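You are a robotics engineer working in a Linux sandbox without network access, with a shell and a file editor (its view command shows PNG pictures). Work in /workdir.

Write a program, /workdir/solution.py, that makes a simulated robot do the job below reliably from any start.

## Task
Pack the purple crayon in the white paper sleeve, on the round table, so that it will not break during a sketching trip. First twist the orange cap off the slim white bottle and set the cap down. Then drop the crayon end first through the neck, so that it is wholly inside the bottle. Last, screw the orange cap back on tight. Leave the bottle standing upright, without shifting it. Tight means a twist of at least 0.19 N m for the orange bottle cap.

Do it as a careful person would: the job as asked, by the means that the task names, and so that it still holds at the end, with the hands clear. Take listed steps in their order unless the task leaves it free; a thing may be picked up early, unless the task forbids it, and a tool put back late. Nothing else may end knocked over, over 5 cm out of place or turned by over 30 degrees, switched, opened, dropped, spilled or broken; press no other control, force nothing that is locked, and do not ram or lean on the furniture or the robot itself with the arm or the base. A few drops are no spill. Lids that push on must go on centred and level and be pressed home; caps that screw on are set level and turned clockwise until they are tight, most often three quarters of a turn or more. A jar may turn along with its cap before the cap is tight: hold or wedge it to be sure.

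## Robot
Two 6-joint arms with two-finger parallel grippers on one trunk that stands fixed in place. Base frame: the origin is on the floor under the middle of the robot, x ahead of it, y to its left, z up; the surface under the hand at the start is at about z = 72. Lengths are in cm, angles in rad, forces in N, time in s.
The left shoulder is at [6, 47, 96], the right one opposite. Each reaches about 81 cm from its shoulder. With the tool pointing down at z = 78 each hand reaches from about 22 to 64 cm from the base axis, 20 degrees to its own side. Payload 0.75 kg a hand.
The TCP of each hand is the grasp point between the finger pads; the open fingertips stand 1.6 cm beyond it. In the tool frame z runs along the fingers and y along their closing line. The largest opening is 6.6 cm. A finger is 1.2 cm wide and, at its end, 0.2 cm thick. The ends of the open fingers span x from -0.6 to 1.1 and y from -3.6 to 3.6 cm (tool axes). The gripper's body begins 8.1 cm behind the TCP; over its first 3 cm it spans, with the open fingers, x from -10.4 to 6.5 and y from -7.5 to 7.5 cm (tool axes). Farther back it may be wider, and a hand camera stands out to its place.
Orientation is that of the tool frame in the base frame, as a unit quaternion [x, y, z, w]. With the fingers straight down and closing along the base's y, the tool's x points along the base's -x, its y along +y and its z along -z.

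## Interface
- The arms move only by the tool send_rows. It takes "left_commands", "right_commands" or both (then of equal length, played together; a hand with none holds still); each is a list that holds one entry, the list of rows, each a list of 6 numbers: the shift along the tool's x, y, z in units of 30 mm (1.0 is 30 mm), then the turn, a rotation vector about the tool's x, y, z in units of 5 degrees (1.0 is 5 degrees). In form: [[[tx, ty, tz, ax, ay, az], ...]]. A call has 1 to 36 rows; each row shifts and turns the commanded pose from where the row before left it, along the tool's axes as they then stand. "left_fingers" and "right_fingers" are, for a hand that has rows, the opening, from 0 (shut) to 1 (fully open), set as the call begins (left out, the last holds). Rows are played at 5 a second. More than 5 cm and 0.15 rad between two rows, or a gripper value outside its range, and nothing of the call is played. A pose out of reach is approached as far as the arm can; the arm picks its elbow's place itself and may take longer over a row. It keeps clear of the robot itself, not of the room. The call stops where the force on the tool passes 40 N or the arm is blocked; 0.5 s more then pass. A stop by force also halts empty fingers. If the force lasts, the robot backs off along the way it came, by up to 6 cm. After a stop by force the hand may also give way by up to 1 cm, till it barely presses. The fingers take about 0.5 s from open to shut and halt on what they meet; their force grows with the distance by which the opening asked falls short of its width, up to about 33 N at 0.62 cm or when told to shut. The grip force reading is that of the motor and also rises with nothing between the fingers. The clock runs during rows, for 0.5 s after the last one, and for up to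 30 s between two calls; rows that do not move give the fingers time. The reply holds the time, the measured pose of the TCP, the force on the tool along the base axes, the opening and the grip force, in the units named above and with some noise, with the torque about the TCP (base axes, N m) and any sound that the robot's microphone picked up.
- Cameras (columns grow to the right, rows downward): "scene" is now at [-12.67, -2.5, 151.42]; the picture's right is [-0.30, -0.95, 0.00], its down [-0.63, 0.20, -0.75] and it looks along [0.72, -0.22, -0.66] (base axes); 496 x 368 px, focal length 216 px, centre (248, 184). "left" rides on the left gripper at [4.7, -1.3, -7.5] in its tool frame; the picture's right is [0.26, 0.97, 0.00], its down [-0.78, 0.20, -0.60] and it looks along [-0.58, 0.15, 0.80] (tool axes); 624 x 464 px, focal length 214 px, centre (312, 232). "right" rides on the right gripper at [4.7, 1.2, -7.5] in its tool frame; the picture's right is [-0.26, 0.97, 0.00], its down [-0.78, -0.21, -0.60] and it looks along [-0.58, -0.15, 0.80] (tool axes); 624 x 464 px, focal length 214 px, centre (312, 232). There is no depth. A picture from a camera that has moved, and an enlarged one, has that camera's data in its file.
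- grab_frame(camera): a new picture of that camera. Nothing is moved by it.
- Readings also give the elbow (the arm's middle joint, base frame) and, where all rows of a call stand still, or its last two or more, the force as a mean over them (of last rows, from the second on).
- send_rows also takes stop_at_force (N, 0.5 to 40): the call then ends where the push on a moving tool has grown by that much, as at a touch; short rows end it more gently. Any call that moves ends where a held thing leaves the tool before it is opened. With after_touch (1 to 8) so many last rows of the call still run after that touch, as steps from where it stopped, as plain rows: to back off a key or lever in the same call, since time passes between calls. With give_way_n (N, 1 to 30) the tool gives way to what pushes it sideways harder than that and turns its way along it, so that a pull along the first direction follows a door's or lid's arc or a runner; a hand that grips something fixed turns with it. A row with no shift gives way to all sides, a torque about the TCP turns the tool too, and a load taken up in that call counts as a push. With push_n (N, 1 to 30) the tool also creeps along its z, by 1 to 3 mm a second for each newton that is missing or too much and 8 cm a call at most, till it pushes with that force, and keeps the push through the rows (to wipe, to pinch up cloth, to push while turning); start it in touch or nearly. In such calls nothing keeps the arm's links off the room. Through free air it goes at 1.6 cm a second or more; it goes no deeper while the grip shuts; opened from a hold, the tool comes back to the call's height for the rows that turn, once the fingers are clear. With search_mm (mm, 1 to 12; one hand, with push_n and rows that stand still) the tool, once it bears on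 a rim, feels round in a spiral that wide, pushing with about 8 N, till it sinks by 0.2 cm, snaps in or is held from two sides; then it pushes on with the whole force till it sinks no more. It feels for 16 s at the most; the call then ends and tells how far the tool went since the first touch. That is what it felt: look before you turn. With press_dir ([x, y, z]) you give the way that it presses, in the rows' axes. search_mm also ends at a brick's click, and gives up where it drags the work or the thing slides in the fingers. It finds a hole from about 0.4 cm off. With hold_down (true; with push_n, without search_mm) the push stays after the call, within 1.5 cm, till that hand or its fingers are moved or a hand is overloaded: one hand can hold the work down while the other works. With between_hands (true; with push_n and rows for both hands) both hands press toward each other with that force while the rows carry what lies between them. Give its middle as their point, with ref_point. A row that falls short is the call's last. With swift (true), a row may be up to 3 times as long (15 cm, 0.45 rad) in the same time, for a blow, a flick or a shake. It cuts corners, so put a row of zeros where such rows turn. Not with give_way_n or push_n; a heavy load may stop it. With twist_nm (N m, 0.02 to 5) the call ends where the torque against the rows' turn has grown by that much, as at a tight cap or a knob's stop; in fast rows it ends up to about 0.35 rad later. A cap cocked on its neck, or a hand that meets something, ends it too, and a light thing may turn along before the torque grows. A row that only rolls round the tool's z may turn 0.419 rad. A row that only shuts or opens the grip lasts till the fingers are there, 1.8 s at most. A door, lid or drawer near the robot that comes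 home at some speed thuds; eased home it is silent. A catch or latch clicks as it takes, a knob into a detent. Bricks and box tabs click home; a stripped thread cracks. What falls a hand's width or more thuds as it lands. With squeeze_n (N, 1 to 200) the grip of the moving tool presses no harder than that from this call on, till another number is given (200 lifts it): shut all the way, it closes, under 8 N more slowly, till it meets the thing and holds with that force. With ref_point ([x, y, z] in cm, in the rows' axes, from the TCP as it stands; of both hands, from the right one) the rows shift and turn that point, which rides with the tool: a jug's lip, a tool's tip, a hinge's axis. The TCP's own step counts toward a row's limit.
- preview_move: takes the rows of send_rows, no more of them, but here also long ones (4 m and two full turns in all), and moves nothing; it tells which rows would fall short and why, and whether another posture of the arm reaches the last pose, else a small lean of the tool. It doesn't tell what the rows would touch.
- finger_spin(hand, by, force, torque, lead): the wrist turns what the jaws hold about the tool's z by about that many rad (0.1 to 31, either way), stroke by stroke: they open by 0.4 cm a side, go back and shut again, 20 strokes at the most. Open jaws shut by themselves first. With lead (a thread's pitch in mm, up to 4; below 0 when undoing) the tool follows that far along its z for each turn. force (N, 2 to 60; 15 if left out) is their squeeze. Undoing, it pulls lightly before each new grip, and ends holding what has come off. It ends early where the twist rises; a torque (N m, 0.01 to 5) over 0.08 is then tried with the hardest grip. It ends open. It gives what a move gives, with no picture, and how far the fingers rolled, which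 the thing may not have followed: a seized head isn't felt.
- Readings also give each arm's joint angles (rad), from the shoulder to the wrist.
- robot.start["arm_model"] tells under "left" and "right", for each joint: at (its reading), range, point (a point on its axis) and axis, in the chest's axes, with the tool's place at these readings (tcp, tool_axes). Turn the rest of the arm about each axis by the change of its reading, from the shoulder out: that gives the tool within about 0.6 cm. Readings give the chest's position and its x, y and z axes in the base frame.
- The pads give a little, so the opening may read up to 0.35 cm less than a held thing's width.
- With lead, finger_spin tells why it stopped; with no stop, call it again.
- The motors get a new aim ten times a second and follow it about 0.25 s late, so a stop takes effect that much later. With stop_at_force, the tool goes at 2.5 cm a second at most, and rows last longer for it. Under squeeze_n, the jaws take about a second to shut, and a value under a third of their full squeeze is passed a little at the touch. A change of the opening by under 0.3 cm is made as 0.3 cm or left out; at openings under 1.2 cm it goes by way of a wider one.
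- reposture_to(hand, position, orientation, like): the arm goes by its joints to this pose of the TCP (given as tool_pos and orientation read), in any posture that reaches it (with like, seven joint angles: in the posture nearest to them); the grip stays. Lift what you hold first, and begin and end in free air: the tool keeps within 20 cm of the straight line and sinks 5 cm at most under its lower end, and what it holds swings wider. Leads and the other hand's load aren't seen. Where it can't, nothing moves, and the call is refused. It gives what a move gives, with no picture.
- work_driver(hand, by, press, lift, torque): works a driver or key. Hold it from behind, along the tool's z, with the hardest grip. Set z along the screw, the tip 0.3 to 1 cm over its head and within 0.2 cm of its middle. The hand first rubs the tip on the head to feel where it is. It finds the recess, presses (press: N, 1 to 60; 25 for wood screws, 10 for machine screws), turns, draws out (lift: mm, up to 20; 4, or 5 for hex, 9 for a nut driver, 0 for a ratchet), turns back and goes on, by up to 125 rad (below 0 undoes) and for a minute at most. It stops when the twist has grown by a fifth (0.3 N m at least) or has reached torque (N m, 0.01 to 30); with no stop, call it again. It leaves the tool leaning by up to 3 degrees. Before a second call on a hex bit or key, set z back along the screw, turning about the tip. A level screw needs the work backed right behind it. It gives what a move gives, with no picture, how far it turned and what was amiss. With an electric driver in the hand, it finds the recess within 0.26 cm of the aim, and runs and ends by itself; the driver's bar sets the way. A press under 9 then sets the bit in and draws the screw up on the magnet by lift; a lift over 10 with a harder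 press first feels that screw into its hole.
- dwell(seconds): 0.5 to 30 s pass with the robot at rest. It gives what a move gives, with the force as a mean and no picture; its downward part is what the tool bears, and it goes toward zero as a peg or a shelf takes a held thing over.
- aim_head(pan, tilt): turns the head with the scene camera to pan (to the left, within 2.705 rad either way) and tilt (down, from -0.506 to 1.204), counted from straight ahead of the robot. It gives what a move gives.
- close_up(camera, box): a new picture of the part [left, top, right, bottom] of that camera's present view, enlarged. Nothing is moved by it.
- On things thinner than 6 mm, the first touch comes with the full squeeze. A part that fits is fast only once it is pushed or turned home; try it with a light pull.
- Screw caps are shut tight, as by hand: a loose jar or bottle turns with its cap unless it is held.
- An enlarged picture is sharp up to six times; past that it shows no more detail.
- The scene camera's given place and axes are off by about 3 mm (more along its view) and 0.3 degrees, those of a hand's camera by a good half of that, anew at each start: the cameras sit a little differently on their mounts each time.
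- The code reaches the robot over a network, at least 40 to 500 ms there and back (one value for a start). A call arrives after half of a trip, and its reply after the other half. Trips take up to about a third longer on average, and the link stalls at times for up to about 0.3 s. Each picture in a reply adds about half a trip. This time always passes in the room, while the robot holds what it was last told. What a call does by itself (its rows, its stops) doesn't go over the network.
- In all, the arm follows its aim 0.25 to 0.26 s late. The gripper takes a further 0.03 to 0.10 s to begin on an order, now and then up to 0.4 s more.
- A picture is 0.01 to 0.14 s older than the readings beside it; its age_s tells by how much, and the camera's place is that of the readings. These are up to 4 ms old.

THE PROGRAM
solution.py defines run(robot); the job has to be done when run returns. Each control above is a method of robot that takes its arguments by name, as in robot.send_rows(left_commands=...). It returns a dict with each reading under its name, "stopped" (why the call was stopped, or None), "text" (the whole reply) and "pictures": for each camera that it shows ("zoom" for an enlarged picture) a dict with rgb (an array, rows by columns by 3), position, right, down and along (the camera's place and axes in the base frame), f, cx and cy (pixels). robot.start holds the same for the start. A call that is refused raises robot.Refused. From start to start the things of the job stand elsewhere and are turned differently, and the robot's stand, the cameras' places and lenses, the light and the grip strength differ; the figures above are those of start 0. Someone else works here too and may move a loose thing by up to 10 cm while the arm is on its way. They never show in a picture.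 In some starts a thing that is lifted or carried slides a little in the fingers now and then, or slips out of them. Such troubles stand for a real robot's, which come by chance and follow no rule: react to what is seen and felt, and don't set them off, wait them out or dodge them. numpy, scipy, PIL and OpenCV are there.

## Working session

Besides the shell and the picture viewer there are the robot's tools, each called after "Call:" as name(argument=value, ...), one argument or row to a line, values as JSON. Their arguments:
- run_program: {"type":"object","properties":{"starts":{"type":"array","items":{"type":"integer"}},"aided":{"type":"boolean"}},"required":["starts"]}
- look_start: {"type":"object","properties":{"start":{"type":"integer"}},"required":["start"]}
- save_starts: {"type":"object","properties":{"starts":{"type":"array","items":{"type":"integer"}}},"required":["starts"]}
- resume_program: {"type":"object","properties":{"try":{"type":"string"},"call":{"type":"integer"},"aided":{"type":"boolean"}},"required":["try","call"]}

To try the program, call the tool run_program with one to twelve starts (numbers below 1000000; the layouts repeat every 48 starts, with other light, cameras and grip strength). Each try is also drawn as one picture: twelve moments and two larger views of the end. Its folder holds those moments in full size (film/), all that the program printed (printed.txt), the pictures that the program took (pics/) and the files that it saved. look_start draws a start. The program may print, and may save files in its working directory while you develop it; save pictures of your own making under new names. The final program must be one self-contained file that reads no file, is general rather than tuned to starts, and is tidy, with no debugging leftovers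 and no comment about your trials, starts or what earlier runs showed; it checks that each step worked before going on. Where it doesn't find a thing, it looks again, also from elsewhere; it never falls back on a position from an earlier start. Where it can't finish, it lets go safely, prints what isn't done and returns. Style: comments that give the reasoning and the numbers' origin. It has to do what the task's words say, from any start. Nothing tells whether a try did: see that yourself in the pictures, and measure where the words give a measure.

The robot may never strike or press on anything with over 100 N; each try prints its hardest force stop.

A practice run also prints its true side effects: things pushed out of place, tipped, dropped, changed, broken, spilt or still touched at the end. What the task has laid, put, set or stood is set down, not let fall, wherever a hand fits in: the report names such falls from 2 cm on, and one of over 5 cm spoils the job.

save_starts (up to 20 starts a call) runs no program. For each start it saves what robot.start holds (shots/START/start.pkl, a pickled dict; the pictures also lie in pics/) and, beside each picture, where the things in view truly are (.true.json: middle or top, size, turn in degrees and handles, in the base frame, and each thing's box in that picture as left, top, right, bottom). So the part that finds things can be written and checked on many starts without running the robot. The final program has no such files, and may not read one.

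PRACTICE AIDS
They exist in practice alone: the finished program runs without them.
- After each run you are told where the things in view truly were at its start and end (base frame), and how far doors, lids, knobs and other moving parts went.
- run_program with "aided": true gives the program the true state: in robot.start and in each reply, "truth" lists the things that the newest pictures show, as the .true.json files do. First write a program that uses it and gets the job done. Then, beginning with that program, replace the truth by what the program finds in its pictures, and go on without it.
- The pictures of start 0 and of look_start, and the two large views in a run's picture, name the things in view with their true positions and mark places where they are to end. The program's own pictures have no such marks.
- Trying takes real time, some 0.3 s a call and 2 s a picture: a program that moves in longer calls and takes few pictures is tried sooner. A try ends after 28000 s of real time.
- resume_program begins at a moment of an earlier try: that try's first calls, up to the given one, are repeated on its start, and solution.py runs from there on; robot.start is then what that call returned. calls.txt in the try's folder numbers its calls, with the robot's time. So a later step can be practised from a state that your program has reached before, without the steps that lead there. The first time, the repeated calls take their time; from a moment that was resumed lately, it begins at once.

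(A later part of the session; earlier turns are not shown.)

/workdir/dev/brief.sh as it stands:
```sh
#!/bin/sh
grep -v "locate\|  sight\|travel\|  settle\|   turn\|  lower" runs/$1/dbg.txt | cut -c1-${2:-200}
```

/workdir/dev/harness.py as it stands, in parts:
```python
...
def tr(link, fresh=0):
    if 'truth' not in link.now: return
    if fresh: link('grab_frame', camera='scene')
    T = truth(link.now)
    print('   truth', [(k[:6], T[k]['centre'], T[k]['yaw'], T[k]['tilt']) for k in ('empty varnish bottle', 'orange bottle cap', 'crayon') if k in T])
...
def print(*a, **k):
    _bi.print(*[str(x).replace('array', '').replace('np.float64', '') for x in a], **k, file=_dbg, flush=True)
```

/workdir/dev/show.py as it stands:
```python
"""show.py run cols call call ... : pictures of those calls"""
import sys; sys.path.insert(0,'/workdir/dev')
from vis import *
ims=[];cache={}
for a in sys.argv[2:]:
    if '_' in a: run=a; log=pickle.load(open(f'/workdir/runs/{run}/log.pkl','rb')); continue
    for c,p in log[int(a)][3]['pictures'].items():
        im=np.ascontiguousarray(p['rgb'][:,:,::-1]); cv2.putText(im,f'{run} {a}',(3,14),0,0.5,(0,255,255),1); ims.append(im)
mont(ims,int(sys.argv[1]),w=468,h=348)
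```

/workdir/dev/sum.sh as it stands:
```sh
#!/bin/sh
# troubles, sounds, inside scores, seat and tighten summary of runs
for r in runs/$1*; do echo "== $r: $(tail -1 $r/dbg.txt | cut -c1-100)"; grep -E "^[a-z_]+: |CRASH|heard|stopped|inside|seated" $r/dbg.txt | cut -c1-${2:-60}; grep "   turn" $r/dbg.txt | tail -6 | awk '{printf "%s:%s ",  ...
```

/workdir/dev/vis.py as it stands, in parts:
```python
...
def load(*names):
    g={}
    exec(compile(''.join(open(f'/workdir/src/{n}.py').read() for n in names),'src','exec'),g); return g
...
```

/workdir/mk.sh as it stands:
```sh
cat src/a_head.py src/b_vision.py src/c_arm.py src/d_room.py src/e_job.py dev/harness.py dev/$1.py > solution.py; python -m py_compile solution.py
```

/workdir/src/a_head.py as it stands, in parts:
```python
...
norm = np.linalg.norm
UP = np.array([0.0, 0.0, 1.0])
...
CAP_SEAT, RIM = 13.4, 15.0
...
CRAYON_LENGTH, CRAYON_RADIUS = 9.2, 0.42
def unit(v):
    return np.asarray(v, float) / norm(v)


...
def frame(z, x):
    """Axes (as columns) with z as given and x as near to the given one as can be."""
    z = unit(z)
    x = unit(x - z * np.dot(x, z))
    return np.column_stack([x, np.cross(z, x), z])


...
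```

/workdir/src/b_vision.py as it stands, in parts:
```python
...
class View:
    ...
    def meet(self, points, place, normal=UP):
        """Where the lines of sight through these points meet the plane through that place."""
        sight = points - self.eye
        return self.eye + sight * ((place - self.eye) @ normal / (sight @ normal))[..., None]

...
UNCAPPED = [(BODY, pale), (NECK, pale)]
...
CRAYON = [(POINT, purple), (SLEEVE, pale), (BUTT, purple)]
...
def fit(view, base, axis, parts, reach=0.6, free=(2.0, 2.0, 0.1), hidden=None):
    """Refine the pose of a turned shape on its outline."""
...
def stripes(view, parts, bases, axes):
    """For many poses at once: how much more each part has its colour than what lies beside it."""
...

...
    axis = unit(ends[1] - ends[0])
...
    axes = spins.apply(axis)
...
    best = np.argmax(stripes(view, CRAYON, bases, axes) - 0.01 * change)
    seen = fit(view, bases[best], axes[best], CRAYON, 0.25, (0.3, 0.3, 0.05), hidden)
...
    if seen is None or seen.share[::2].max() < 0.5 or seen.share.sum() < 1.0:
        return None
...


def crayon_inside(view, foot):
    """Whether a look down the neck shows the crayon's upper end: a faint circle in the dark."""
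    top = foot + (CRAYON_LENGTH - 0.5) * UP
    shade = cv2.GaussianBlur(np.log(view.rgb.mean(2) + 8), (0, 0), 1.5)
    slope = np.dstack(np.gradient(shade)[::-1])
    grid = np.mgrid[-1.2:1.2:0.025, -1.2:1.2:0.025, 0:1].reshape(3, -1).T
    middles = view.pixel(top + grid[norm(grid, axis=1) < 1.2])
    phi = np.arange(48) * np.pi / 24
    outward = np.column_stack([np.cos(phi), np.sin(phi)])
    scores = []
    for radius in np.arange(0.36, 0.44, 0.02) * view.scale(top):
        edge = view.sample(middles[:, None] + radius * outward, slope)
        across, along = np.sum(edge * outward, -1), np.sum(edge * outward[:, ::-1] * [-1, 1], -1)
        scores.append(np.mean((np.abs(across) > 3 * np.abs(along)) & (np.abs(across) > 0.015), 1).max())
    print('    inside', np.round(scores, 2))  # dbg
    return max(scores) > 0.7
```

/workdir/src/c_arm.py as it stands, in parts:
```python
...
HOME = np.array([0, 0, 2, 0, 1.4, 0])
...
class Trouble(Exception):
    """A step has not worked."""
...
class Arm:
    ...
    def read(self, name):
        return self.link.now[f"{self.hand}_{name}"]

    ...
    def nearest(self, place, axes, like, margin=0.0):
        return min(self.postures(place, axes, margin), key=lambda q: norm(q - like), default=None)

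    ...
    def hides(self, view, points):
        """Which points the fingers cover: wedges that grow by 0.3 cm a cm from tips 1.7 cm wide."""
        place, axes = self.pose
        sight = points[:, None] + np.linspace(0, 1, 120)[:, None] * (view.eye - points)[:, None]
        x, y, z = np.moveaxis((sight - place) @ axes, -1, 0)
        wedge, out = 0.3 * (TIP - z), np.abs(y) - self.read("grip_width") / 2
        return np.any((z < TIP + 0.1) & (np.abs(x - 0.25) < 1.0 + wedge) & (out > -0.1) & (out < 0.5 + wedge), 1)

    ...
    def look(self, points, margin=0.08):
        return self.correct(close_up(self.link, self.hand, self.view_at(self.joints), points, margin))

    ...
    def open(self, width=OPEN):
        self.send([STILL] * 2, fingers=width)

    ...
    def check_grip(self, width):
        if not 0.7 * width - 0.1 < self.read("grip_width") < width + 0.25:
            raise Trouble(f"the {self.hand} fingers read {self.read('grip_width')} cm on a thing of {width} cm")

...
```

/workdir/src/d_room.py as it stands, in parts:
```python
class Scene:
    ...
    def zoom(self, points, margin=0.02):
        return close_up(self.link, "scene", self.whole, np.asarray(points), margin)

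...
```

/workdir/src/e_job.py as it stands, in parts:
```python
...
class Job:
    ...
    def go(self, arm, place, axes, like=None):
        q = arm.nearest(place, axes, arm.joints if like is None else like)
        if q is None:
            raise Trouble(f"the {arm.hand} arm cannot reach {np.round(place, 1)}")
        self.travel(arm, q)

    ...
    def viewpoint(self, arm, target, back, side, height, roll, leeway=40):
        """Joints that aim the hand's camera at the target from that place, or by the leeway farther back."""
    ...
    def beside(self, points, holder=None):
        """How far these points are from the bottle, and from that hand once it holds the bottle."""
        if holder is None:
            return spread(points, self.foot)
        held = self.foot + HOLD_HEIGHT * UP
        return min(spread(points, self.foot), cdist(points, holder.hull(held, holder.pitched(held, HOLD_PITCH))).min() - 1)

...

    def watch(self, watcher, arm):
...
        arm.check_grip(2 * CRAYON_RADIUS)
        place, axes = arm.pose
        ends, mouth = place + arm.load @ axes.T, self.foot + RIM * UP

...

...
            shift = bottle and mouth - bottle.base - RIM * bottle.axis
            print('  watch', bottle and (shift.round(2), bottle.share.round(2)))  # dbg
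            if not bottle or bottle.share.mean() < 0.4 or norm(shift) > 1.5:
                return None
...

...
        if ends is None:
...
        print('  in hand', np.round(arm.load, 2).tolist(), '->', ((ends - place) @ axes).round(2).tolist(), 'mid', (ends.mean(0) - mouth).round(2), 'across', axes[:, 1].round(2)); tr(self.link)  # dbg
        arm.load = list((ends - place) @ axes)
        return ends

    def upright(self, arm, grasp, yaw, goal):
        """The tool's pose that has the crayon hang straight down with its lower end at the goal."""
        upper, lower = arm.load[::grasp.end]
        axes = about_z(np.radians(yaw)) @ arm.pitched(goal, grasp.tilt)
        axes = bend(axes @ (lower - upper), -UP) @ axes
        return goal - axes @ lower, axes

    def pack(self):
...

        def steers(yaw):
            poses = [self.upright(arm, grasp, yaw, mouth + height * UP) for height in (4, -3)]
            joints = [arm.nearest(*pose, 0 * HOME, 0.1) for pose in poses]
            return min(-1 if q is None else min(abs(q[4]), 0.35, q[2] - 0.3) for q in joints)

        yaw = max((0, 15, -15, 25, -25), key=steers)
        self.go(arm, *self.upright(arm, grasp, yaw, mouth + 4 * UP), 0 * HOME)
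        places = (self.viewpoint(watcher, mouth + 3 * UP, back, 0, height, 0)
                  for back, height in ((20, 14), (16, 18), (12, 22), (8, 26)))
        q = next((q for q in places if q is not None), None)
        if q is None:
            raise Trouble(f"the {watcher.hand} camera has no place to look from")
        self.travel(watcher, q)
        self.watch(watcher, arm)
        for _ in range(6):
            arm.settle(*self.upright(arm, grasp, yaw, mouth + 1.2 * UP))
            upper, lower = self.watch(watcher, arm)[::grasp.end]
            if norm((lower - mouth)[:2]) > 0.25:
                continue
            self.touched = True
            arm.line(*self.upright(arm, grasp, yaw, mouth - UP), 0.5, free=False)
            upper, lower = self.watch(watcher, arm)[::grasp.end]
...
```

```bash
cd /workdir && sh dev/brief.sh 028_start16 200 | sed -n '/== done take/,/== done drop/p' | grep -v "sink\|refused"; sh dev/sum.sh 028
```

```text
== done take the cap off
grasp left 0.45833334 22 -1 10.230706163421077
#121 crayon left t 159.2 pos [38.87  3.31 73.13] F [-4.3, 6.9, 5.5] M [0.49, 0.03, 0.06] w 0.7 15.2 q [1.049, 1.035, 0.0, 1.009, -0.367, 1.199, -1.168]
   truth [('empty ', [39.1, -17.8, 79.5], 38.0, 0), ('crayon', [40.5, 5.1, 72.4], -134.0, 3)]
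  watch left (([ 0.6 ,  0.46, -0.15]), ([0.76, 0.44]))
  watch right (([ 0.09,  0.15, -0.19]), ([1.  , 0.71]))
    held [-0.45 -0.12  0.  ] [0.94 0.52 0.38]
  in hand [[5.5, -0.0, 3.19], [-3.04, -0.0, -0.25]] -> [[6.3, 0.73, 3.85], [-2.53, 0.73, 0.27]] mid [0.54 0.63 8.66] across [ 0.61  0.79 -0.  ]
   truth [('empty ', [39.1, -17.8, 79.5], 38.0, 0), ('orange', [45.5, -31.0, 73.2], 137.0, 0), ('crayon', [39.3, -17.5, 96.1], -177.0, 90)]
  watch right (([ 0.1 ,  0.16, -0.2 ]), ([1.  , 0.82]))
    held [0. 0. 0.] [0.95 0.98 1.  ]
  in hand [[6.3, 0.73, 3.85], [-2.53, 0.73, 0.27]] -> [[6.02, 0.73, 3.79], [-2.49, 0.73, 0.33]] mid [0.07 0.12 6.03] across [0.62 0.79 0.01]
   truth [('empty ', [39.1, -17.8, 79.5], 38.0, 0), ('orange', [45.5, -31.0, 73.2], 137.0, 0), ('crayon', [38.8, -18.0, 93.4], -101.0, 90)]
  watch right (([ 0.02,  0.29, -0.17]), ([0.98, 0.6 ]))
    held [-0.15  0.24  0.  ] [0.95 0.94 0.  ]
  in hand [[6.02, 0.73, 3.79], [-2.49, 0.73, 0.33]] -> [[6.09, 0.73, 3.67], [-2.47, 0.73, 0.17]] mid [-0.02 -0.01  4.21] across [ 0.62  0.79 -0.  ]
   truth [('empty ', [39.2, -17.8, 79.5], 38.0, 1), ('orange', [45.5, -31.0, 73.2], 137.0, 0), ('crayon', [38.9, -18.2, 91.6], 175.0, 90)]
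  watch right (([ 0.12,  0.17, -0.16]), ([1.  , 0.93]))
    held [-0.3  -0.12  0.  ] [0.94 1.   0.89]
  in hand [[6.09, 0.73, 3.67], [-2.47, 0.73, 0.17]] -> [[6.05, 0.73, 3.82], [-2.45, 0.73, 0.33]] mid [ 0.16 -0.08  5.78] across [ 0.62  0.79 -0.  ]
   truth [('empty ', [39.1, -17.8, 79.5], 38.0, 0), ('orange', [45.5, -31.0, 73.2], 137.0, 0), ('crayon', [38.9, -18.2, 93.2], -135.0, 90)]
  watch right (([ 0.21,  0.2 , -0.16]), ([1.  , 0.54]))
    held [ 0.15 -0.12 -0.03] [1.   0.97 0.  ]
  in hand [[6.05, 0.73, 3.82], [-2.45, 0.73, 0.33]] -> [[5.88, 0.73, 3.82], [-2.6, 0.73, 0.33]] mid [-0.04 -0.03  3.55] across [0.62 0.78 0.  ]
   truth [('empty ', [39.1, -17.8, 79.5], 38.0, 0), ('orange', [45.5, -31.0, 73.2], 137.0, 0), ('crayon', [38.7, -18.1, 90.9], -89.0, 90)]
#145 inserted left t 189.8 pos [ 37.41 -18.27  90.96] F [0.8, -5.2, 0.9] M [0.08, 0.09, 0.23] w 0.7 14.8 q [1.257, 0.925, 0.0, 0.983, 1.806, -0.586, -1.576]
   truth [('empty ', [39.1, -17.8, 79.5], 38.0, 0), ('orange', [45.5, -31.0, 73.2], 137.0, 0), ('crayon', [38.8, -18.1, 89.0], -145.0, 90)]
  #147 send_rows None ['heard: thud']
    inside [0.62 0.62 0.65 0.69 0.6 ]
== done drop the crayon in
== runs/028_start16: The crayon is packed and the cap is tight.
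  #147 send_rows None ['heard: thud']
    inside [0.62 0.62 0.65 0.69 0.6 ]
#201 seated 13.66 right t 245.5 pos [ 39.13 -18.45  87.78] F
4.02:0.13 4.32:0.22 4.40:0.24 4.48:0.24 4.56:0.34 4.64:0.39 
```

```bash
cd /workdir && python - <<'E'
s=open('src/b_vision.py').read()
old=s[s.index("def locate_held("):s.index("def crayon_inside(")]
new='''def locate_held(view, ends, pivot, hidden):
    """The ends of the hanging crayon, as far as one picture tells; it may have slid or swivelled about the pivot."""
    axis = unit(ends[1] - ends[0])
    facing = frame(axis, pivot - view.eye)[:, 0]
    slide, aside, swivel = np.mgrid[-3:3.1:0.15, -1.2:1.3:0.12, -0.6:0.61:0.03].reshape(3, -1, 1)
    spins = Rotation.from_rotvec(swivel * facing)
    bases = pivot + spins.apply(ends[0] - pivot + slide * axis + aside * np.cross(axis, facing))
    axes = spins.apply(axis)
    change = norm(np.hstack([slide, 2 * aside, 5 * swivel]), axis=1)
    best = np.argmax(stripes(view, CRAYON, bases, axes) - 0.01 * change)
    seen = fit(view, bases[best], axes[best], CRAYON, 0.25, (0.3, 0.3, 0.05), hidden)
    print('    held', np.hstack([slide, aside, swivel])[best].round(2), seen and seen.share.round(2))  # dbg
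    if seen is None or seen.share[::2].max() < 0.5 or seen.share.sum() < 1.0:
        return None
    return seen.base + np.outer([0, CRAYON_LENGTH], seen.axis)


'''
s=s.replace(old,new)
open('src/b_vision.py','w').write(s)
s=open('src/e_job.py').read()
old=s[s.index("    def see_mouth(self"):s.index("    def upright(self")]
new='''    def watch(self, watcher, arm):
        """Measure from the bottle's mouth how the crayon hangs over it, and give its ends."""
        arm.check_grip(2 * CRAYON_RADIUS)
        place, axes = arm.pose
        ends, mouth = place + arm.load @ axes.T, self.foot + RIM * UP

        def hands(view, points):
            return arm.hides(view, points) | watcher.hides(view, points)

        def see(view):
            bottle = fit(view, self.foot, UP, UNCAPPED, 0.8, (0.3, 0.3, 0.015), hands)
            shift = bottle and mouth - bottle.base - RIM * bottle.axis
            print('  watch', bottle and (shift.round(2), bottle.share.round(2)))  # dbg
            if not bottle or bottle.share.mean() < 0.4 or norm(shift) > 1.5:
                return None
            view.eye = view.eye + shift   # now the picture shows the mouth where it is taken to be
            return locate_held(view, ends, place, lambda view, points: hands(view, points) | (points[:, 2] < mouth[2] + 0.3))

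        side = watcher.look([*ends, mouth - 6 * UP], 0.1)
        ends = see(side)
        if ends is None:
            raise Trouble("the crayon is not to be seen over the bottle")
        ends = side.meet(ends, place + axes @ np.mean(arm.load, 0), axes[:, 1])
        head = self.scene.zoom([*ends, self.foot])
        line = see(head)
        if line is not None:
            ends = side.meet(ends, head.eye, np.cross(*(line - head.eye)))
        print('  in hand', np.round(arm.load, 2).tolist(), '->', ((ends - place) @ axes).round(2).tolist(), 'mid', (ends.mean(0) - mouth).round(2), 'across', axes[:, 1].round(2)); tr(self.link)  # dbg
        arm.load = list((ends - place) @ axes)
        return ends

'''
s=s.replace(old,new)
s=s.replace("self.watch(watcher, arm, bias)","self.watch(watcher, arm)")
old=s[s.index("        def beside(yaw):"):s.index("        places = (self.viewpoint(watcher")]
new='''        def steers(yaw):
            poses = [self.upright(arm, grasp, yaw, mouth + height * UP) for height in (4, -3)]
            joints = [arm.nearest(*pose, 0 * HOME, 0.1) for pose in poses]
            return min(-1 if q is None else min(abs(q[4]), 0.35, q[2] - 0.3) for q in joints)

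        yaw = max((0, 15, -15, 25, -25), key=steers)
        self.go(arm, *self.upright(arm, grasp, yaw, mouth + 4 * UP), 0 * HOME)
'''
s=s.replace(old,new)
open('src/e_job.py','w').write(s)
E
sh mk.sh full; python dev/show.py 2 028_start16 $(python - <<'E'
import pickle
log=pickle.load(open('/workdir/runs/028_start16/log.pkl','rb'))
print(*[i for i,l in enumerate(log) if l[0]=='close_up' and l[2]['camera']!='scene' and 147<i<165])
E
)
```

```text
(no output)
```

View /workdir/m.png

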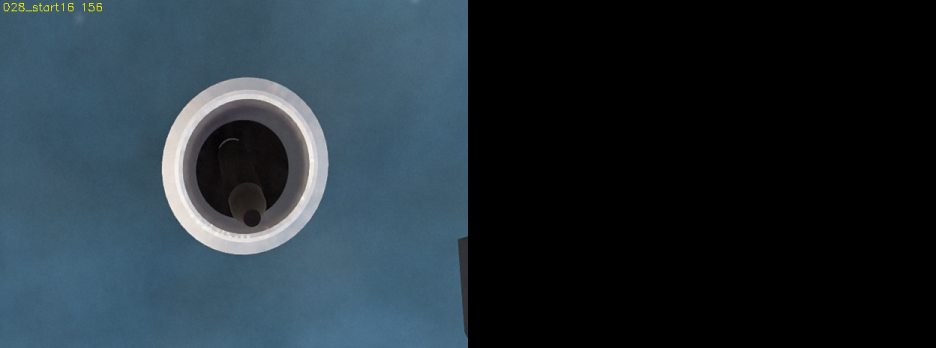

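Call:
run_program(
  starts=[16,14],
  aided=true,
)

```text
start 16: the program ran to its end; ended at 417 s after 320 calls; force stops 0; side effects: none; picture: runs/029_start16/film.png
truly, at the start (base frame, cm): empty varnish bottle middle [47.0, -26.9, 79.5], turned 22.0 degrees; crayon middle [40.4, 5.2, 72.4], turned -135.0 degrees; orange bottle cap middle [47.0, -26.9, 86.6], turned 22.0 degrees; tube cap middle [54.7, -49.0, 73.1], turned 130.0 degrees; paint tube middle [51.1, -52.1, 72.7], turned 130.0 degrees; white bottle cap middle [26.4, -43.6, 73.1], turned -135.0 degrees; water tub middle [36.2, -62.5, 78.2], turned -153.0 degrees; tube cap middle [56.2, -50.8, 73.1], turned 130.0 degrees; paint tube middle [52.6, -53.8, 72.7], turned 130.0 degrees; paint tube middle [61.7, -42.4, 72.7], turned 131.0 degrees; tube cap middle [57.8, -52.5, 73.1], turned 130.0 degrees; paint tube middle [54.2, -55.6, 72.7], turned 130.0 degrees; narrow white paintbrush middle [58.6, 7.6, 79.2], turned -157.0 degrees; paint tube middle [63.1, -44.3, 72.7], turned 131.0 degrees; tube cap middle [65.3, -39.3, 73.1], turned 131.0 degrees; tube cap middle [59.2, -54.5, 73.1], turned 130.0 degrees
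truly, at the end (base frame, cm): empty varnish bottle middle [47.1, -26.8, 79.5], turned 21.0 degrees; crayon middle [46.9, -26.6, 77.0], turned 112.0 degrees; orange bottle cap middle [47.1, -26.8, 86.6], turned -122.0 degrees; white bottle cap middle [26.4, -43.6, 73.1], turned -135.0 degrees; water tub middle [36.2, -62.5, 78.2], turned -153.0 degrees; paint tube middle [51.1, -52.1, 72.7], turned 130.0 degrees; tube cap middle [54.7, -49.0, 73.1], turned 130.0 degrees
truly, parts that move: charcoal box tray slides from 0 (shut) to 82 (open) mm: 0 at the start, 0 to 0 on the way, 0 at the end

start 14: the program ran to its end; ended at 323 s after 240 calls; force stops 0; side effects: none; picture: runs/029_start14/film.png
truly, at the start (base frame, cm): empty varnish bottle middle [46.6, -23.1, 79.5], turned -177.0 degrees; crayon middle [42.9, -9.3, 72.4], turned -17.0 degrees; orange bottle cap middle [46.6, -23.1, 86.6], turned -177.0 degrees; white bottle cap middle [30.0, -40.0, 73.1], turned -135.0 degrees; water tub middle [39.7, -59.0, 78.2], turned -153.0 degrees; paint tube middle [54.6, -48.5, 72.7], turned 130.0 degrees; tube cap middle [58.2, -45.5, 73.1], turned 130.0 degrees; paint tube middle [56.2, -50.3, 72.7], turned 130.0 degrees; paint tube middle [57.8, -52.0, 72.7], turned 130.0 degrees
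truly, at the end (base frame, cm): empty varnish bottle middle [46.7, -23.0, 79.5], turned -176.0 degrees; white bottle cap middle [30.0, -40.0, 73.1], turned -135.0 degrees; orange bottle cap middle [46.7, -23.0, 86.6], turned 37.0 degrees; water tub middle [39.7, -59.0, 78.2], turned -153.0 degrees
truly, parts that move: charcoal box tray slides from 0 (shut) to 82 (open) mm: 0 at the start, 0 to 0 on the way, 0 at the end
```

```bash
cd /workdir && for s in 16 14; do sh dev/brief.sh 029_start$s 190 | sed -n '/== done take/,/== done drop/p' | grep -v "sink\|refused" | sed "s/('orange'[^)]*), //"; done; sh dev/sum.sh 029
```

```text
== done take the cap off
grasp left 0.45833334 22 -1 10.463336390780684
#119 crayon left t 155.6 pos [38.92  3.33 73.14] F [-5.6, 11.3, 4.6] M [0.28, 0.02, 0.05] w 0.67 21.5 q [1.049, 1.035, 0.0, 1.007, -0.367, 1.201, -1.171]
   truth [('empty ', [39.0, -18.0, 79.5], 37.0, 0), ('crayon', [40.5, 5.1, 72.5], -135.0, 13)]
  watch (([ 0.06,  0.13, -0.13]), ([1.  , 0.92]))
    held [-0.75 -0.36  0.03] [0.89 0.57 1.  ]
  watch None
  in hand [[5.47, -0.0, 3.14], [-3.06, -0.0, -0.3]] -> [[5.98, 0.0, 3.46], [-2.68, -0.0, 0.44]] mid [ 0.01 -0.26  9.01] across [ 0.63  0.78 -0.01]
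   truth [('empty ', [39.0, -18.0, 79.5], 37.0, 0), ('crayon', [38.6, -18.7, 96.4], -22.0, 87)]
  watch (([ 0.08,  0.15, -0.13]), ([1.  , 0.69]))
    held [-0.3  0.   0. ] [0.86 0.94 1.  ]
  watch None
  in hand [[5.98, 0.0, 3.46], [-2.68, -0.0, 0.44]] -> [[6.1, -0.0, 3.41], [-2.66, -0.0, 0.39]] mid [-0.09 -0.03  5.72] across [ 0.62  0.78 -0.01]
   truth [('empty ', [39.0, -18.0, 79.5], 37.0, 0), ('crayon', [38.6, -18.4, 93.1], 8.0, 89)]
  watch (([ 0.03,  0.19, -0.13]), ([1.  , 0.77]))
    held [-0.3   0.12  0.  ] [0.85 0.98 0.  ]
  watch None
  in hand [[6.1, -0.0, 3.41], [-2.66, -0.0, 0.39]] -> [[6.2, -0.0, 3.36], [-2.54, -0.0, 0.37]] mid [-0.04 -0.04  4.13] across [ 0.62  0.78 -0.  ]
   truth [('empty ', [39.1, -18.0, 79.5], 37.0, 0), ('crayon', [38.7, -18.4, 91.6], 60.0, 90)]
  watch (([ 0.06,  0.17, -0.14]), ([1.  , 0.74]))
    held [-0.15  0.    0.  ] [0.95 0.94 0.89]
  watch None
  in hand [[6.2, -0.0, 3.36], [-2.54, -0.0, 0.37]] -> [[6.13, -0.0, 3.45], [-2.63, -0.0, 0.41]] mid [-0.   -0.09  5.8 ] across [ 0.62  0.78 -0.  ]
   truth [('empty ', [39.0, -18.0, 79.5], 37.0, 0), ('crayon', [38.6, -18.5, 93.2], 14.0, 90)]
  watch (([ 0.05,  0.27, -0.13]), ([1.  , 0.68]))
    held [-0.15  0.12  0.03] [0.95 1.   0.  ]
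  watch None
  in hand [[6.13, -0.0, 3.45], [-2.63, -0.0, 0.41]] -> [[6.12, -0.0, 3.32], [-2.63, -0.0, 0.31]] mid [-0.11 -0.13  4.24] across [ 0.62  0.78 -0.01]
   truth [('empty ', [39.0, -18.1, 79.5], 37.0, 0), ('crayon', [38.6, -18.5, 91.6], 54.0, 90)]
  watch (([ 0.06,  0.18, -0.14]), ([1.  , 0.97]))
    held [-0.3  0.   0. ] [0.95 0.95 0.89]
  watch None
  in hand [[6.12, -0.0, 3.32], [-2.63, -0.0, 0.31]] -> [[6.11, -0.0, 3.43], [-2.58, -0.0, 0.43]] mid [ 0.08 -0.1   5.72] across [ 0.62  0.79 -0.  ]
   truth [('empty ', [39.1, -18.0, 79.5], 37.0, 0), ('crayon', [38.7, -18.5, 93.2], 34.0, 90)]
  watch (([-0.02,  0.25, -0.14]), ([1.  , 0.66]))
    held [-0.15  0.12  0.03] [0.95 0.98 0.  ]
  watch None
  in hand [[6.11, -0.0, 3.43], [-2.58, -0.0, 0.43]] -> [[6.14, -0.0, 3.28], [-2.61, -0.0, 0.29]] mid [-0.18 -0.08  4.24] across [ 0.63  0.78 -0.01]
   truth [('empty ', [39.1, -18.1, 79.5], 37.0, 0), ('crayon', [38.6, -18.5, 91.6], 71.0, 90)]
  watch (([ 0.05,  0.17, -0.14]), ([1.  , 0.72]))
    held [-0.3  -0.12  0.  ] [0.86 0.96 0.89]
  watch None
  in hand [[6.14, -0.0, 3.28], [-2.61, -0.0, 0.29]] -> [[6.11, 0.0, 3.41], [-2.64, 0.0, 0.37]] mid [-0.04 -0.01  5.79] across [ 0.62  0.78 -0.  ]
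   truth [('empty ', [39.1, -18.0, 79.5], 37.0, 0), ('crayon', [38.6, -18.4, 93.2], 8.0, 90)]
  watch (([ 0.02,  0.23, -0.16]), ([1.  , 0.66]))
    held [-0.3   0.12  0.  ] [0.95 1.   0.  ]
  watch None
  in hand [[6.11, 0.0, 3.41], [-2.64, 0.0, 0.37]] -> [[6.15, 0.0, 3.34], [-2.6, -0.0, 0.33]] mid [-0.1  -0.04  4.22] across [ 0.62  0.78 -0.  ]
   truth [('empty ', [39.1, -18.0, 79.5], 37.0, 0), ('crayon', [38.6, -18.5, 91.6], 38.0, 90)]
  watch (([ 0.05,  0.18, -0.12]), ([1., 1.]))
    held [-0.15  0.    0.  ] [0.95 0.94 0.78]
  watch None
  in hand [[6.15, 0.0, 3.34], [-2.6, -0.0, 0.33]] -> [[6.12, 0.0, 3.4], [-2.59, -0.0, 0.41]] mid [-0.   -0.1   5.84] across [ 0.62  0.78 -0.  ]
   truth [('empty ', [39.1, -18.0, 79.5], 37.0, 0), ('crayon', [38.7, -18.5, 93.3], 12.0, 90)]
  watch (([ 0.02,  0.22, -0.15]), ([1.  , 0.69]))
    held [-0.3   0.12  0.  ] [0.95 0.98 0.  ]
  watch None
  in hand [[6.12, 0.0, 3.4], [-2.59, -0.0, 0.41]] -> [[6.19, 0.0, 3.34], [-2.56, 0.0, 0.35]] mid [-0.11 -0.06  4.17] across [ 0.63  0.78 -0.  ]
   truth [('empty ', [39.1, -18.0, 79.5], 37.0, 0), ('crayon', [38.6, -18.5, 91.6], 66.0, 90)]
  watch (([ 0.05,  0.18, -0.13]), ([1.  , 0.82]))
    held [-0.15  0.    0.  ] [0.89 0.92 0.89]
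  watch None
  in hand [[6.19, 0.0, 3.34], [-2.56, 0.0, 0.35]] -> [[6.1, -0.0, 3.39], [-2.6, -0.0, 0.39]] mid [ 0.02 -0.08  5.87] across [0.62 0.78 0.  ]
   truth [('empty ', [39.1, -18.0, 79.5], 37.0, 0), ('crayon', [38.7, -18.5, 93.3], 67.0, 90)]
  watch (([ 0.05,  0.22, -0.14]), ([1.  , 0.66]))
    held [-0.3   0.12  0.  ] [0.95 1.   0.  ]
  watch None
  in hand [[6.1, -0.0, 3.39], [-2.6, -0.0, 0.39]] -> [[6.18, 0.0, 3.4], [-2.57, 0.0, 0.39]] mid [ 0.03 -0.14  4.2 ] across [ 0.62  0.78 -0.  ]
   truth [('empty ', [39.1, -18.0, 79.5], 37.0, 0), ('crayon', [38.7, -18.5, 91.7], 82.0, 90)]
pack: the crayon does not go into the neck
grasp left 0.45833334 22 -1 10.254141459867505
#195 crayon left t 250.1 pos [39.23  3.02 73.1 ] F [-2.1, 0.7, 7.5] M [0.56, 0.11, 0.12] w 0.67 27.1 q [1.047, 1.051, 0.0, 0.976, -0.368, 1.213, -1.182]
   truth [('empty ', [39.1, -18.0, 79.5], 37.0, 0), ('crayon', [40.9, 4.8, 72.5], -136.0, 14)]
  watch (([ 0.08,  0.13, -0.12]), ([1. , 0.8]))
    held [-0.9  -0.24 -0.03] [0.94 0.6  1.  ]
  watch None
  in hand [[5.48, -0.0, 3.12], [-3.04, -0.0, -0.33]] -> [[5.94, 0.0, 3.78], [-2.57, 0.0, 0.11]] mid [ 0.03 -0.25  8.77] across [ 0.62  0.78 -0.01]
   truth [('empty ', [39.1, -18.0, 79.5], 37.0, 0), ('crayon', [38.7, -18.7, 96.1], 111.0, 91)]
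  watch (([ 0.09,  0.15, -0.13]), ([1.  , 0.79]))
    held [-0.3  0.   0. ] [0.94 0.96 1.  ]
  watch None
  in hand [[5.94, 0.0, 3.78], [-2.57, 0.0, 0.11]] -> [[5.99, 0.0, 3.81], [-2.44, 0.0, 0.19]] mid [ 0.05 -0.03  5.47] across [ 0.62  0.78 -0.  ]
   truth [('empty ', [39.1, -18.0, 79.5], 37.0, 0), ('crayon', [38.7, -18.4, 92.9], 33.0, 90)]
  watch (([ 0.03,  0.2 , -0.13]), ([1.  , 0.73]))
    held [-0.3   0.12  0.  ] [0.95 0.98 0.  ]
  watch None
  in hand [[5.99, 0.0, 3.81], [-2.44, 0.0, 0.19]] -> [[6.06, 0.0, 3.74], [-2.44, 0.0, 0.09]] mid [-0.08 -0.14  4.18] across [ 0.63  0.78 -0.  ]
   truth [('empty ', [39.1, -18.1, 79.5], 37.0, 0), ('crayon', [38.7, -18.6, 91.6], 48.0, 90)]
  watch (([ 0.08,  0.14, -0.12]), ([1.  , 0.76]))
    held [-0.15 -0.12  0.  ] [0.95 0.96 0.89]
  watch None
  in hand [[6.06, 0.0, 3.74], [-2.44, 0.0, 0.09]] -> [[6.02, 0.0, 3.82], [-2.49, 0.0, 0.16]] mid [ 0.03 -0.07  5.75] across [0.62 0.78 0.  ]
   truth [('empty ', [39.1, -18.0, 79.5], 37.0, 0), ('crayon', [38.7, -18.5, 93.2], 1.0, 90)]
  watch (([ 0.07,  0.19, -0.13]), ([1.  , 0.57]))
    held [-0.3   0.    0.03] [0.95 1.   0.  ]
  watch None
  in hand [[6.02, 0.0, 3.82], [-2.49, 0.0, 0.16]] -> [[6.1, -0.0, 3.78], [-2.41, -0.0, 0.14]] mid [ 0.01 -0.03  4.1 ] across [ 0.62  0.78 -0.  ]
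   truth [('empty ', [39.1, -18.1, 79.5], 37.0, 0), ('crayon', [38.7, -18.4, 91.6], 61.0, 90)]
#218 inserted left t 277.9 pos [ 38.06 -18.27  93.6 ] F [-4.6, 17.4, 6.7] M [-0.18, 0.0, -0.42] w 0.67 26.3 q [1.244, 0.89, 0.0, 0.97, -1.292, 0.52, 1.511]
   truth [('empty ', [39.2, -18.2, 79.5], 37.0, 1), ('crayon', [38.8, -18.7, 91.6], 102.0, 91)]
  #222 send_rows None ['heard: thud']
    inside [0.88 0.85 1.   0.98 0.88]
== done drop the crayon in
== done take the cap off
grasp right 0.9583333 22 -1 3.303588927764495
#121 crayon right t 159.3 pos [44.52 -9.73 73.31] F [5.7, 3.2, 6.6] M [-0.4, 0.33, 0.19] w 0.65 25.7 q [0.654, 1.108, 0.0, 0.867, 0.337, 1.41, 0.833]
   truth [('empty ', [36.9, -18.3, 79.5], -164.0, 0), ('crayon', [42.9, -9.3, 72.4], -17.0, 7)]
  watch (([-0.05, -0.05, -0.24]), ([1.  , 0.87]))
    held [-0.15 -0.12 -0.03] [1.   1.   0.38]
  watch (([ 0.14, -0.03,  0.02]), ([0.98, 0.79]))
    held [-0.15 -0.12  0.  ] [1.  1.  0.5]
  in hand [[4.64, -0.0, 2.95], [-3.9, -0.0, -0.46]] -> [[5.07, -0.15, 2.74], [-3.69, -0.19, -0.32]] mid [-0.17 -0.44  8.41] across [-0.67  0.75  0.  ]
   truth [('empty ', [36.9, -18.3, 79.5], -164.0, 0), ('crayon', [36.7, -18.7, 95.6], 33.0, 88)]
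  watch (([-0.02, -0.09, -0.24]), ([1.  , 0.74]))
    held [0. 0. 0.] [0.91 0.98 0.75]
  watch (([ 0.12, -0.03,  0.01]), ([0.98, 0.88]))
    held [-0.45  0.    0.  ] [1.   1.   0.83]
  in hand [[5.07, -0.15, 2.74], [-3.69, -0.19, -0.32]] -> [[4.78, -0.19, 2.6], [-3.82, -0.22, -0.4]] mid [ 0.   -0.01  6.03] across [-0.67  0.75 -0.  ]
   truth [('empty ', [36.9, -18.3, 79.5], -164.0, 0), ('crayon', [36.9, -18.3, 93.1], -29.0, 90)]
  watch (([-0.01, -0.11, -0.26]), ([1.  , 0.72]))
    held [-0.3   0.12  0.06] [1.   0.91 0.  ]
  watch (([ 0.11, -0.02,  0.01]), ([1.  , 0.47]))
    held [-0.15  0.24  0.06] [1.   0.44 0.  ]
  in hand [[4.78, -0.19, 2.6], [-3.82, -0.22, -0.4]] -> [[4.21, 0.45, 2.57], [-3.8, -0.31, -0.43]] mid [-0.13  0.19  3.66] across [-0.67  0.74 -0.  ]
   truth [('empty ', [36.9, -18.3, 79.5], -164.0, 0), ('crayon', [36.8, -18.3, 90.5], 28.0, 90)]
#137 inserted right t 178.4 pos [ 37.31 -19.14  89.56] F [-1.5, -1.6, -2.6] M [-0.09, 0.13, -0.04] w 0.72 8.6 q [0.752, 0.168, 0.0, 2.587, 0.093, -0.803, -0.159]
   truth [('empty ', [36.9, -18.5, 79.5], -164.0, 2), ('crayon', [37.0, -18.7, 88.9], 110.0, 87)]
  #139 send_rows None ['heard: thud']
    inside [0.67 0.71 0.73 0.71 0.71]
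== done drop the crayon in
== runs/029_start14: The crayon is packed and the cap is tight.
  #139 send_rows None ['heard: thud']
    inside [0.67 0.71 0.73 0.71 0.71]
#179 seated 13.49 right t 234.0 pos [ 38.25 -18.22  87.34] F
3.60:0.05 3.90:0.11 4.20:0.13 4.50:0.26 4.58:0.33 4.66:0.39 
== runs/029_start16: The crayon is packed and the cap is tight.
pack: the crayon does not go into the neck
  #222 send_rows None ['heard: thud']
    inside [0.88 0.85 1.   0.98 0.88]
#259 seated 13.58 right t 328.8 pos [ 39.13 -18.66  87.75] F
3.98:0.15 4.06:0.09 4.36:0.16 4.44:0.25 4.52:0.26 4.60:0.42 
```

```bash
cd /workdir; python - <<'E'
import pickle
for r,lo,hi in (('029_start16',120,134),('029_start14',122,137)):
    log=pickle.load(open(f'/workdir/runs/{r}/log.pkl','rb'))
    print(r,*[i for i,l in enumerate(log) if l[0]=='close_up' and l[2]['camera']=='scene' and lo<i<hi])
E
python dev/show.py 3 $(python - <<'E'
import pickle
for r,lo,hi in (('029_start16',120,135),('029_start14',122,137)):
    log=pickle.load(open(f'/workdir/runs/{r}/log.pkl','rb'))
    print(r,*[i for i,l in enumerate(log) if l[0]=='close_up' and l[2]['camera']=='scene' and lo<i<hi][:3])
E
)
```

```text
029_start16 126 129 132
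029_start14 130 133 136
```

View /workdir/m.png

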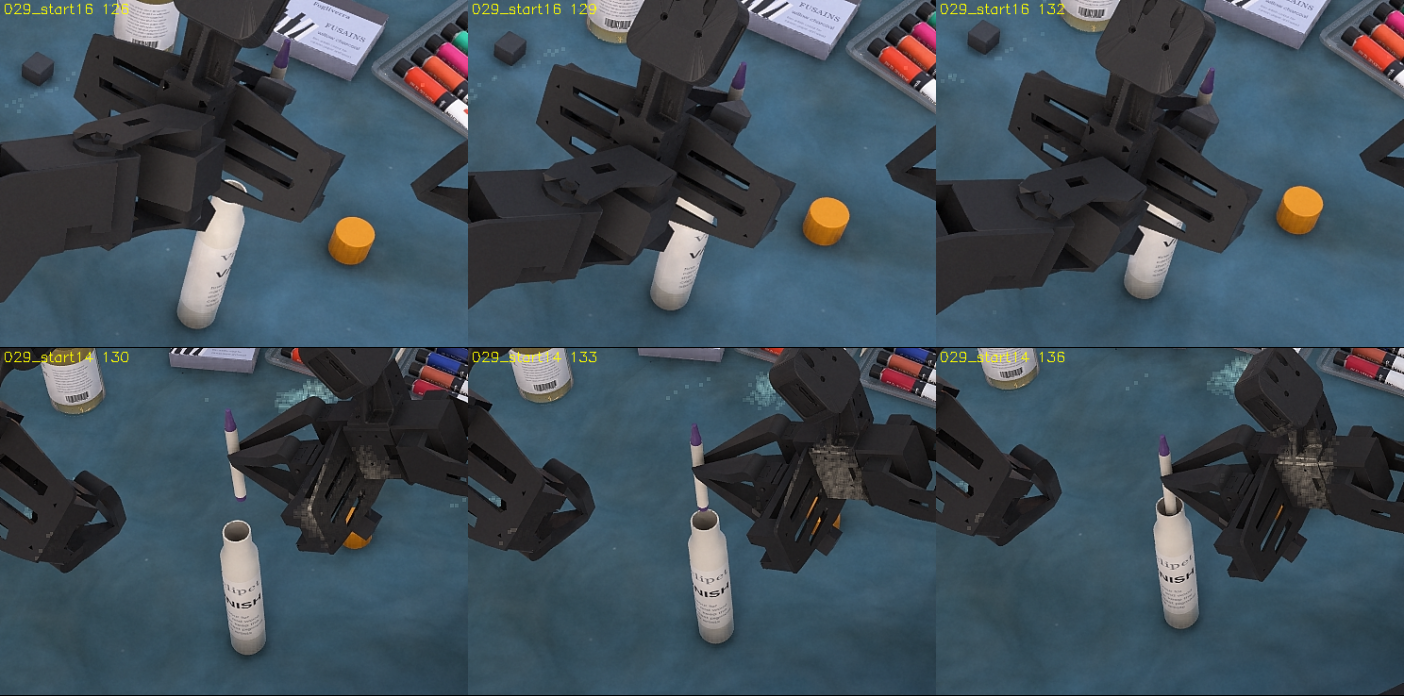

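```bash
cd /workdir; ls; wc -l src/*; cat mk.sh; cat src/a_head.py
```

```text
__pycache__
dev
lay.py
m.png
m_010_start17.png
m_010_start19.png
mk.sh
mont.py
old
pics
runs
shots
solution.py
src
start0
   56 src/a_head.py
  288 src/b_vision.py
  331 src/c_arm.py
   59 src/d_room.py
  658 src/e_job.py
 1392 total
cat src/a_head.py src/b_vision.py src/c_arm.py src/d_room.py src/e_job.py dev/harness.py dev/$1.py > solution.py; python -m py_compile solution.py
from collections import namedtuple
from itertools import product

import cv2
import numpy as np
from scipy.optimize import least_squares
from scipy.spatial.distance import cdist
from scipy.spatial.transform import Rotation

norm = np.linalg.norm
UP = np.array([0.0, 0.0, 1.0])
TABLE = 72.0
OPEN = 6.6

BODY = np.array([(0, 1.35), (0.15, 1.5), (12.2, 1.5), (13.2, 1.1)])
NECK = np.array([(13.2, 1.1), (15.0, 1.1)])
CAP = np.array([(0, 1.55), (2.3, 1.55), (2.4, 1.45)])
CAP_SEAT, RIM = 13.4, 15.0
BUTT = np.array([(0, 0.4), (0.5, 0.4)])
SLEEVE = np.array([(0.5, 0.425), (7.45, 0.425)])
POINT = np.array([(7.45, 0.4), (7.8, 0.4), (9.2, 0.16)])
CRAYON_LENGTH, CRAYON_RADIUS = 9.2, 0.42


def unit(v):
    return np.asarray(v, float) / norm(v)


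def turn(rotvec):
    return cv2.Rodrigues(np.asarray(rotvec, float))[0]


def rotvec(matrix):
    return Rotation.from_matrix(matrix).as_rotvec()


def frame(z, x):
    """Axes (as columns) with z as given and x as near to the given one as can be."""
    z = unit(z)
    x = unit(x - z * np.dot(x, z))
    return np.column_stack([x, np.cross(z, x), z])


def square_to(axis):
    """Two unit vectors square to the axis and to each other."""
    return frame(axis, np.eye(3)[np.argmin(np.abs(axis))]).T[:2]


def bend(a, b):
    """The smallest rotation that takes direction a to direction b."""
    cross = np.cross(unit(a), unit(b))
    return turn(cross / max(norm(cross), 1e-9) * np.arctan2(norm(cross), unit(a) @ unit(b)))


def angle(a, b):
    return np.degrees(np.arccos(np.clip(unit(a) @ unit(b), -1, 1)))
```

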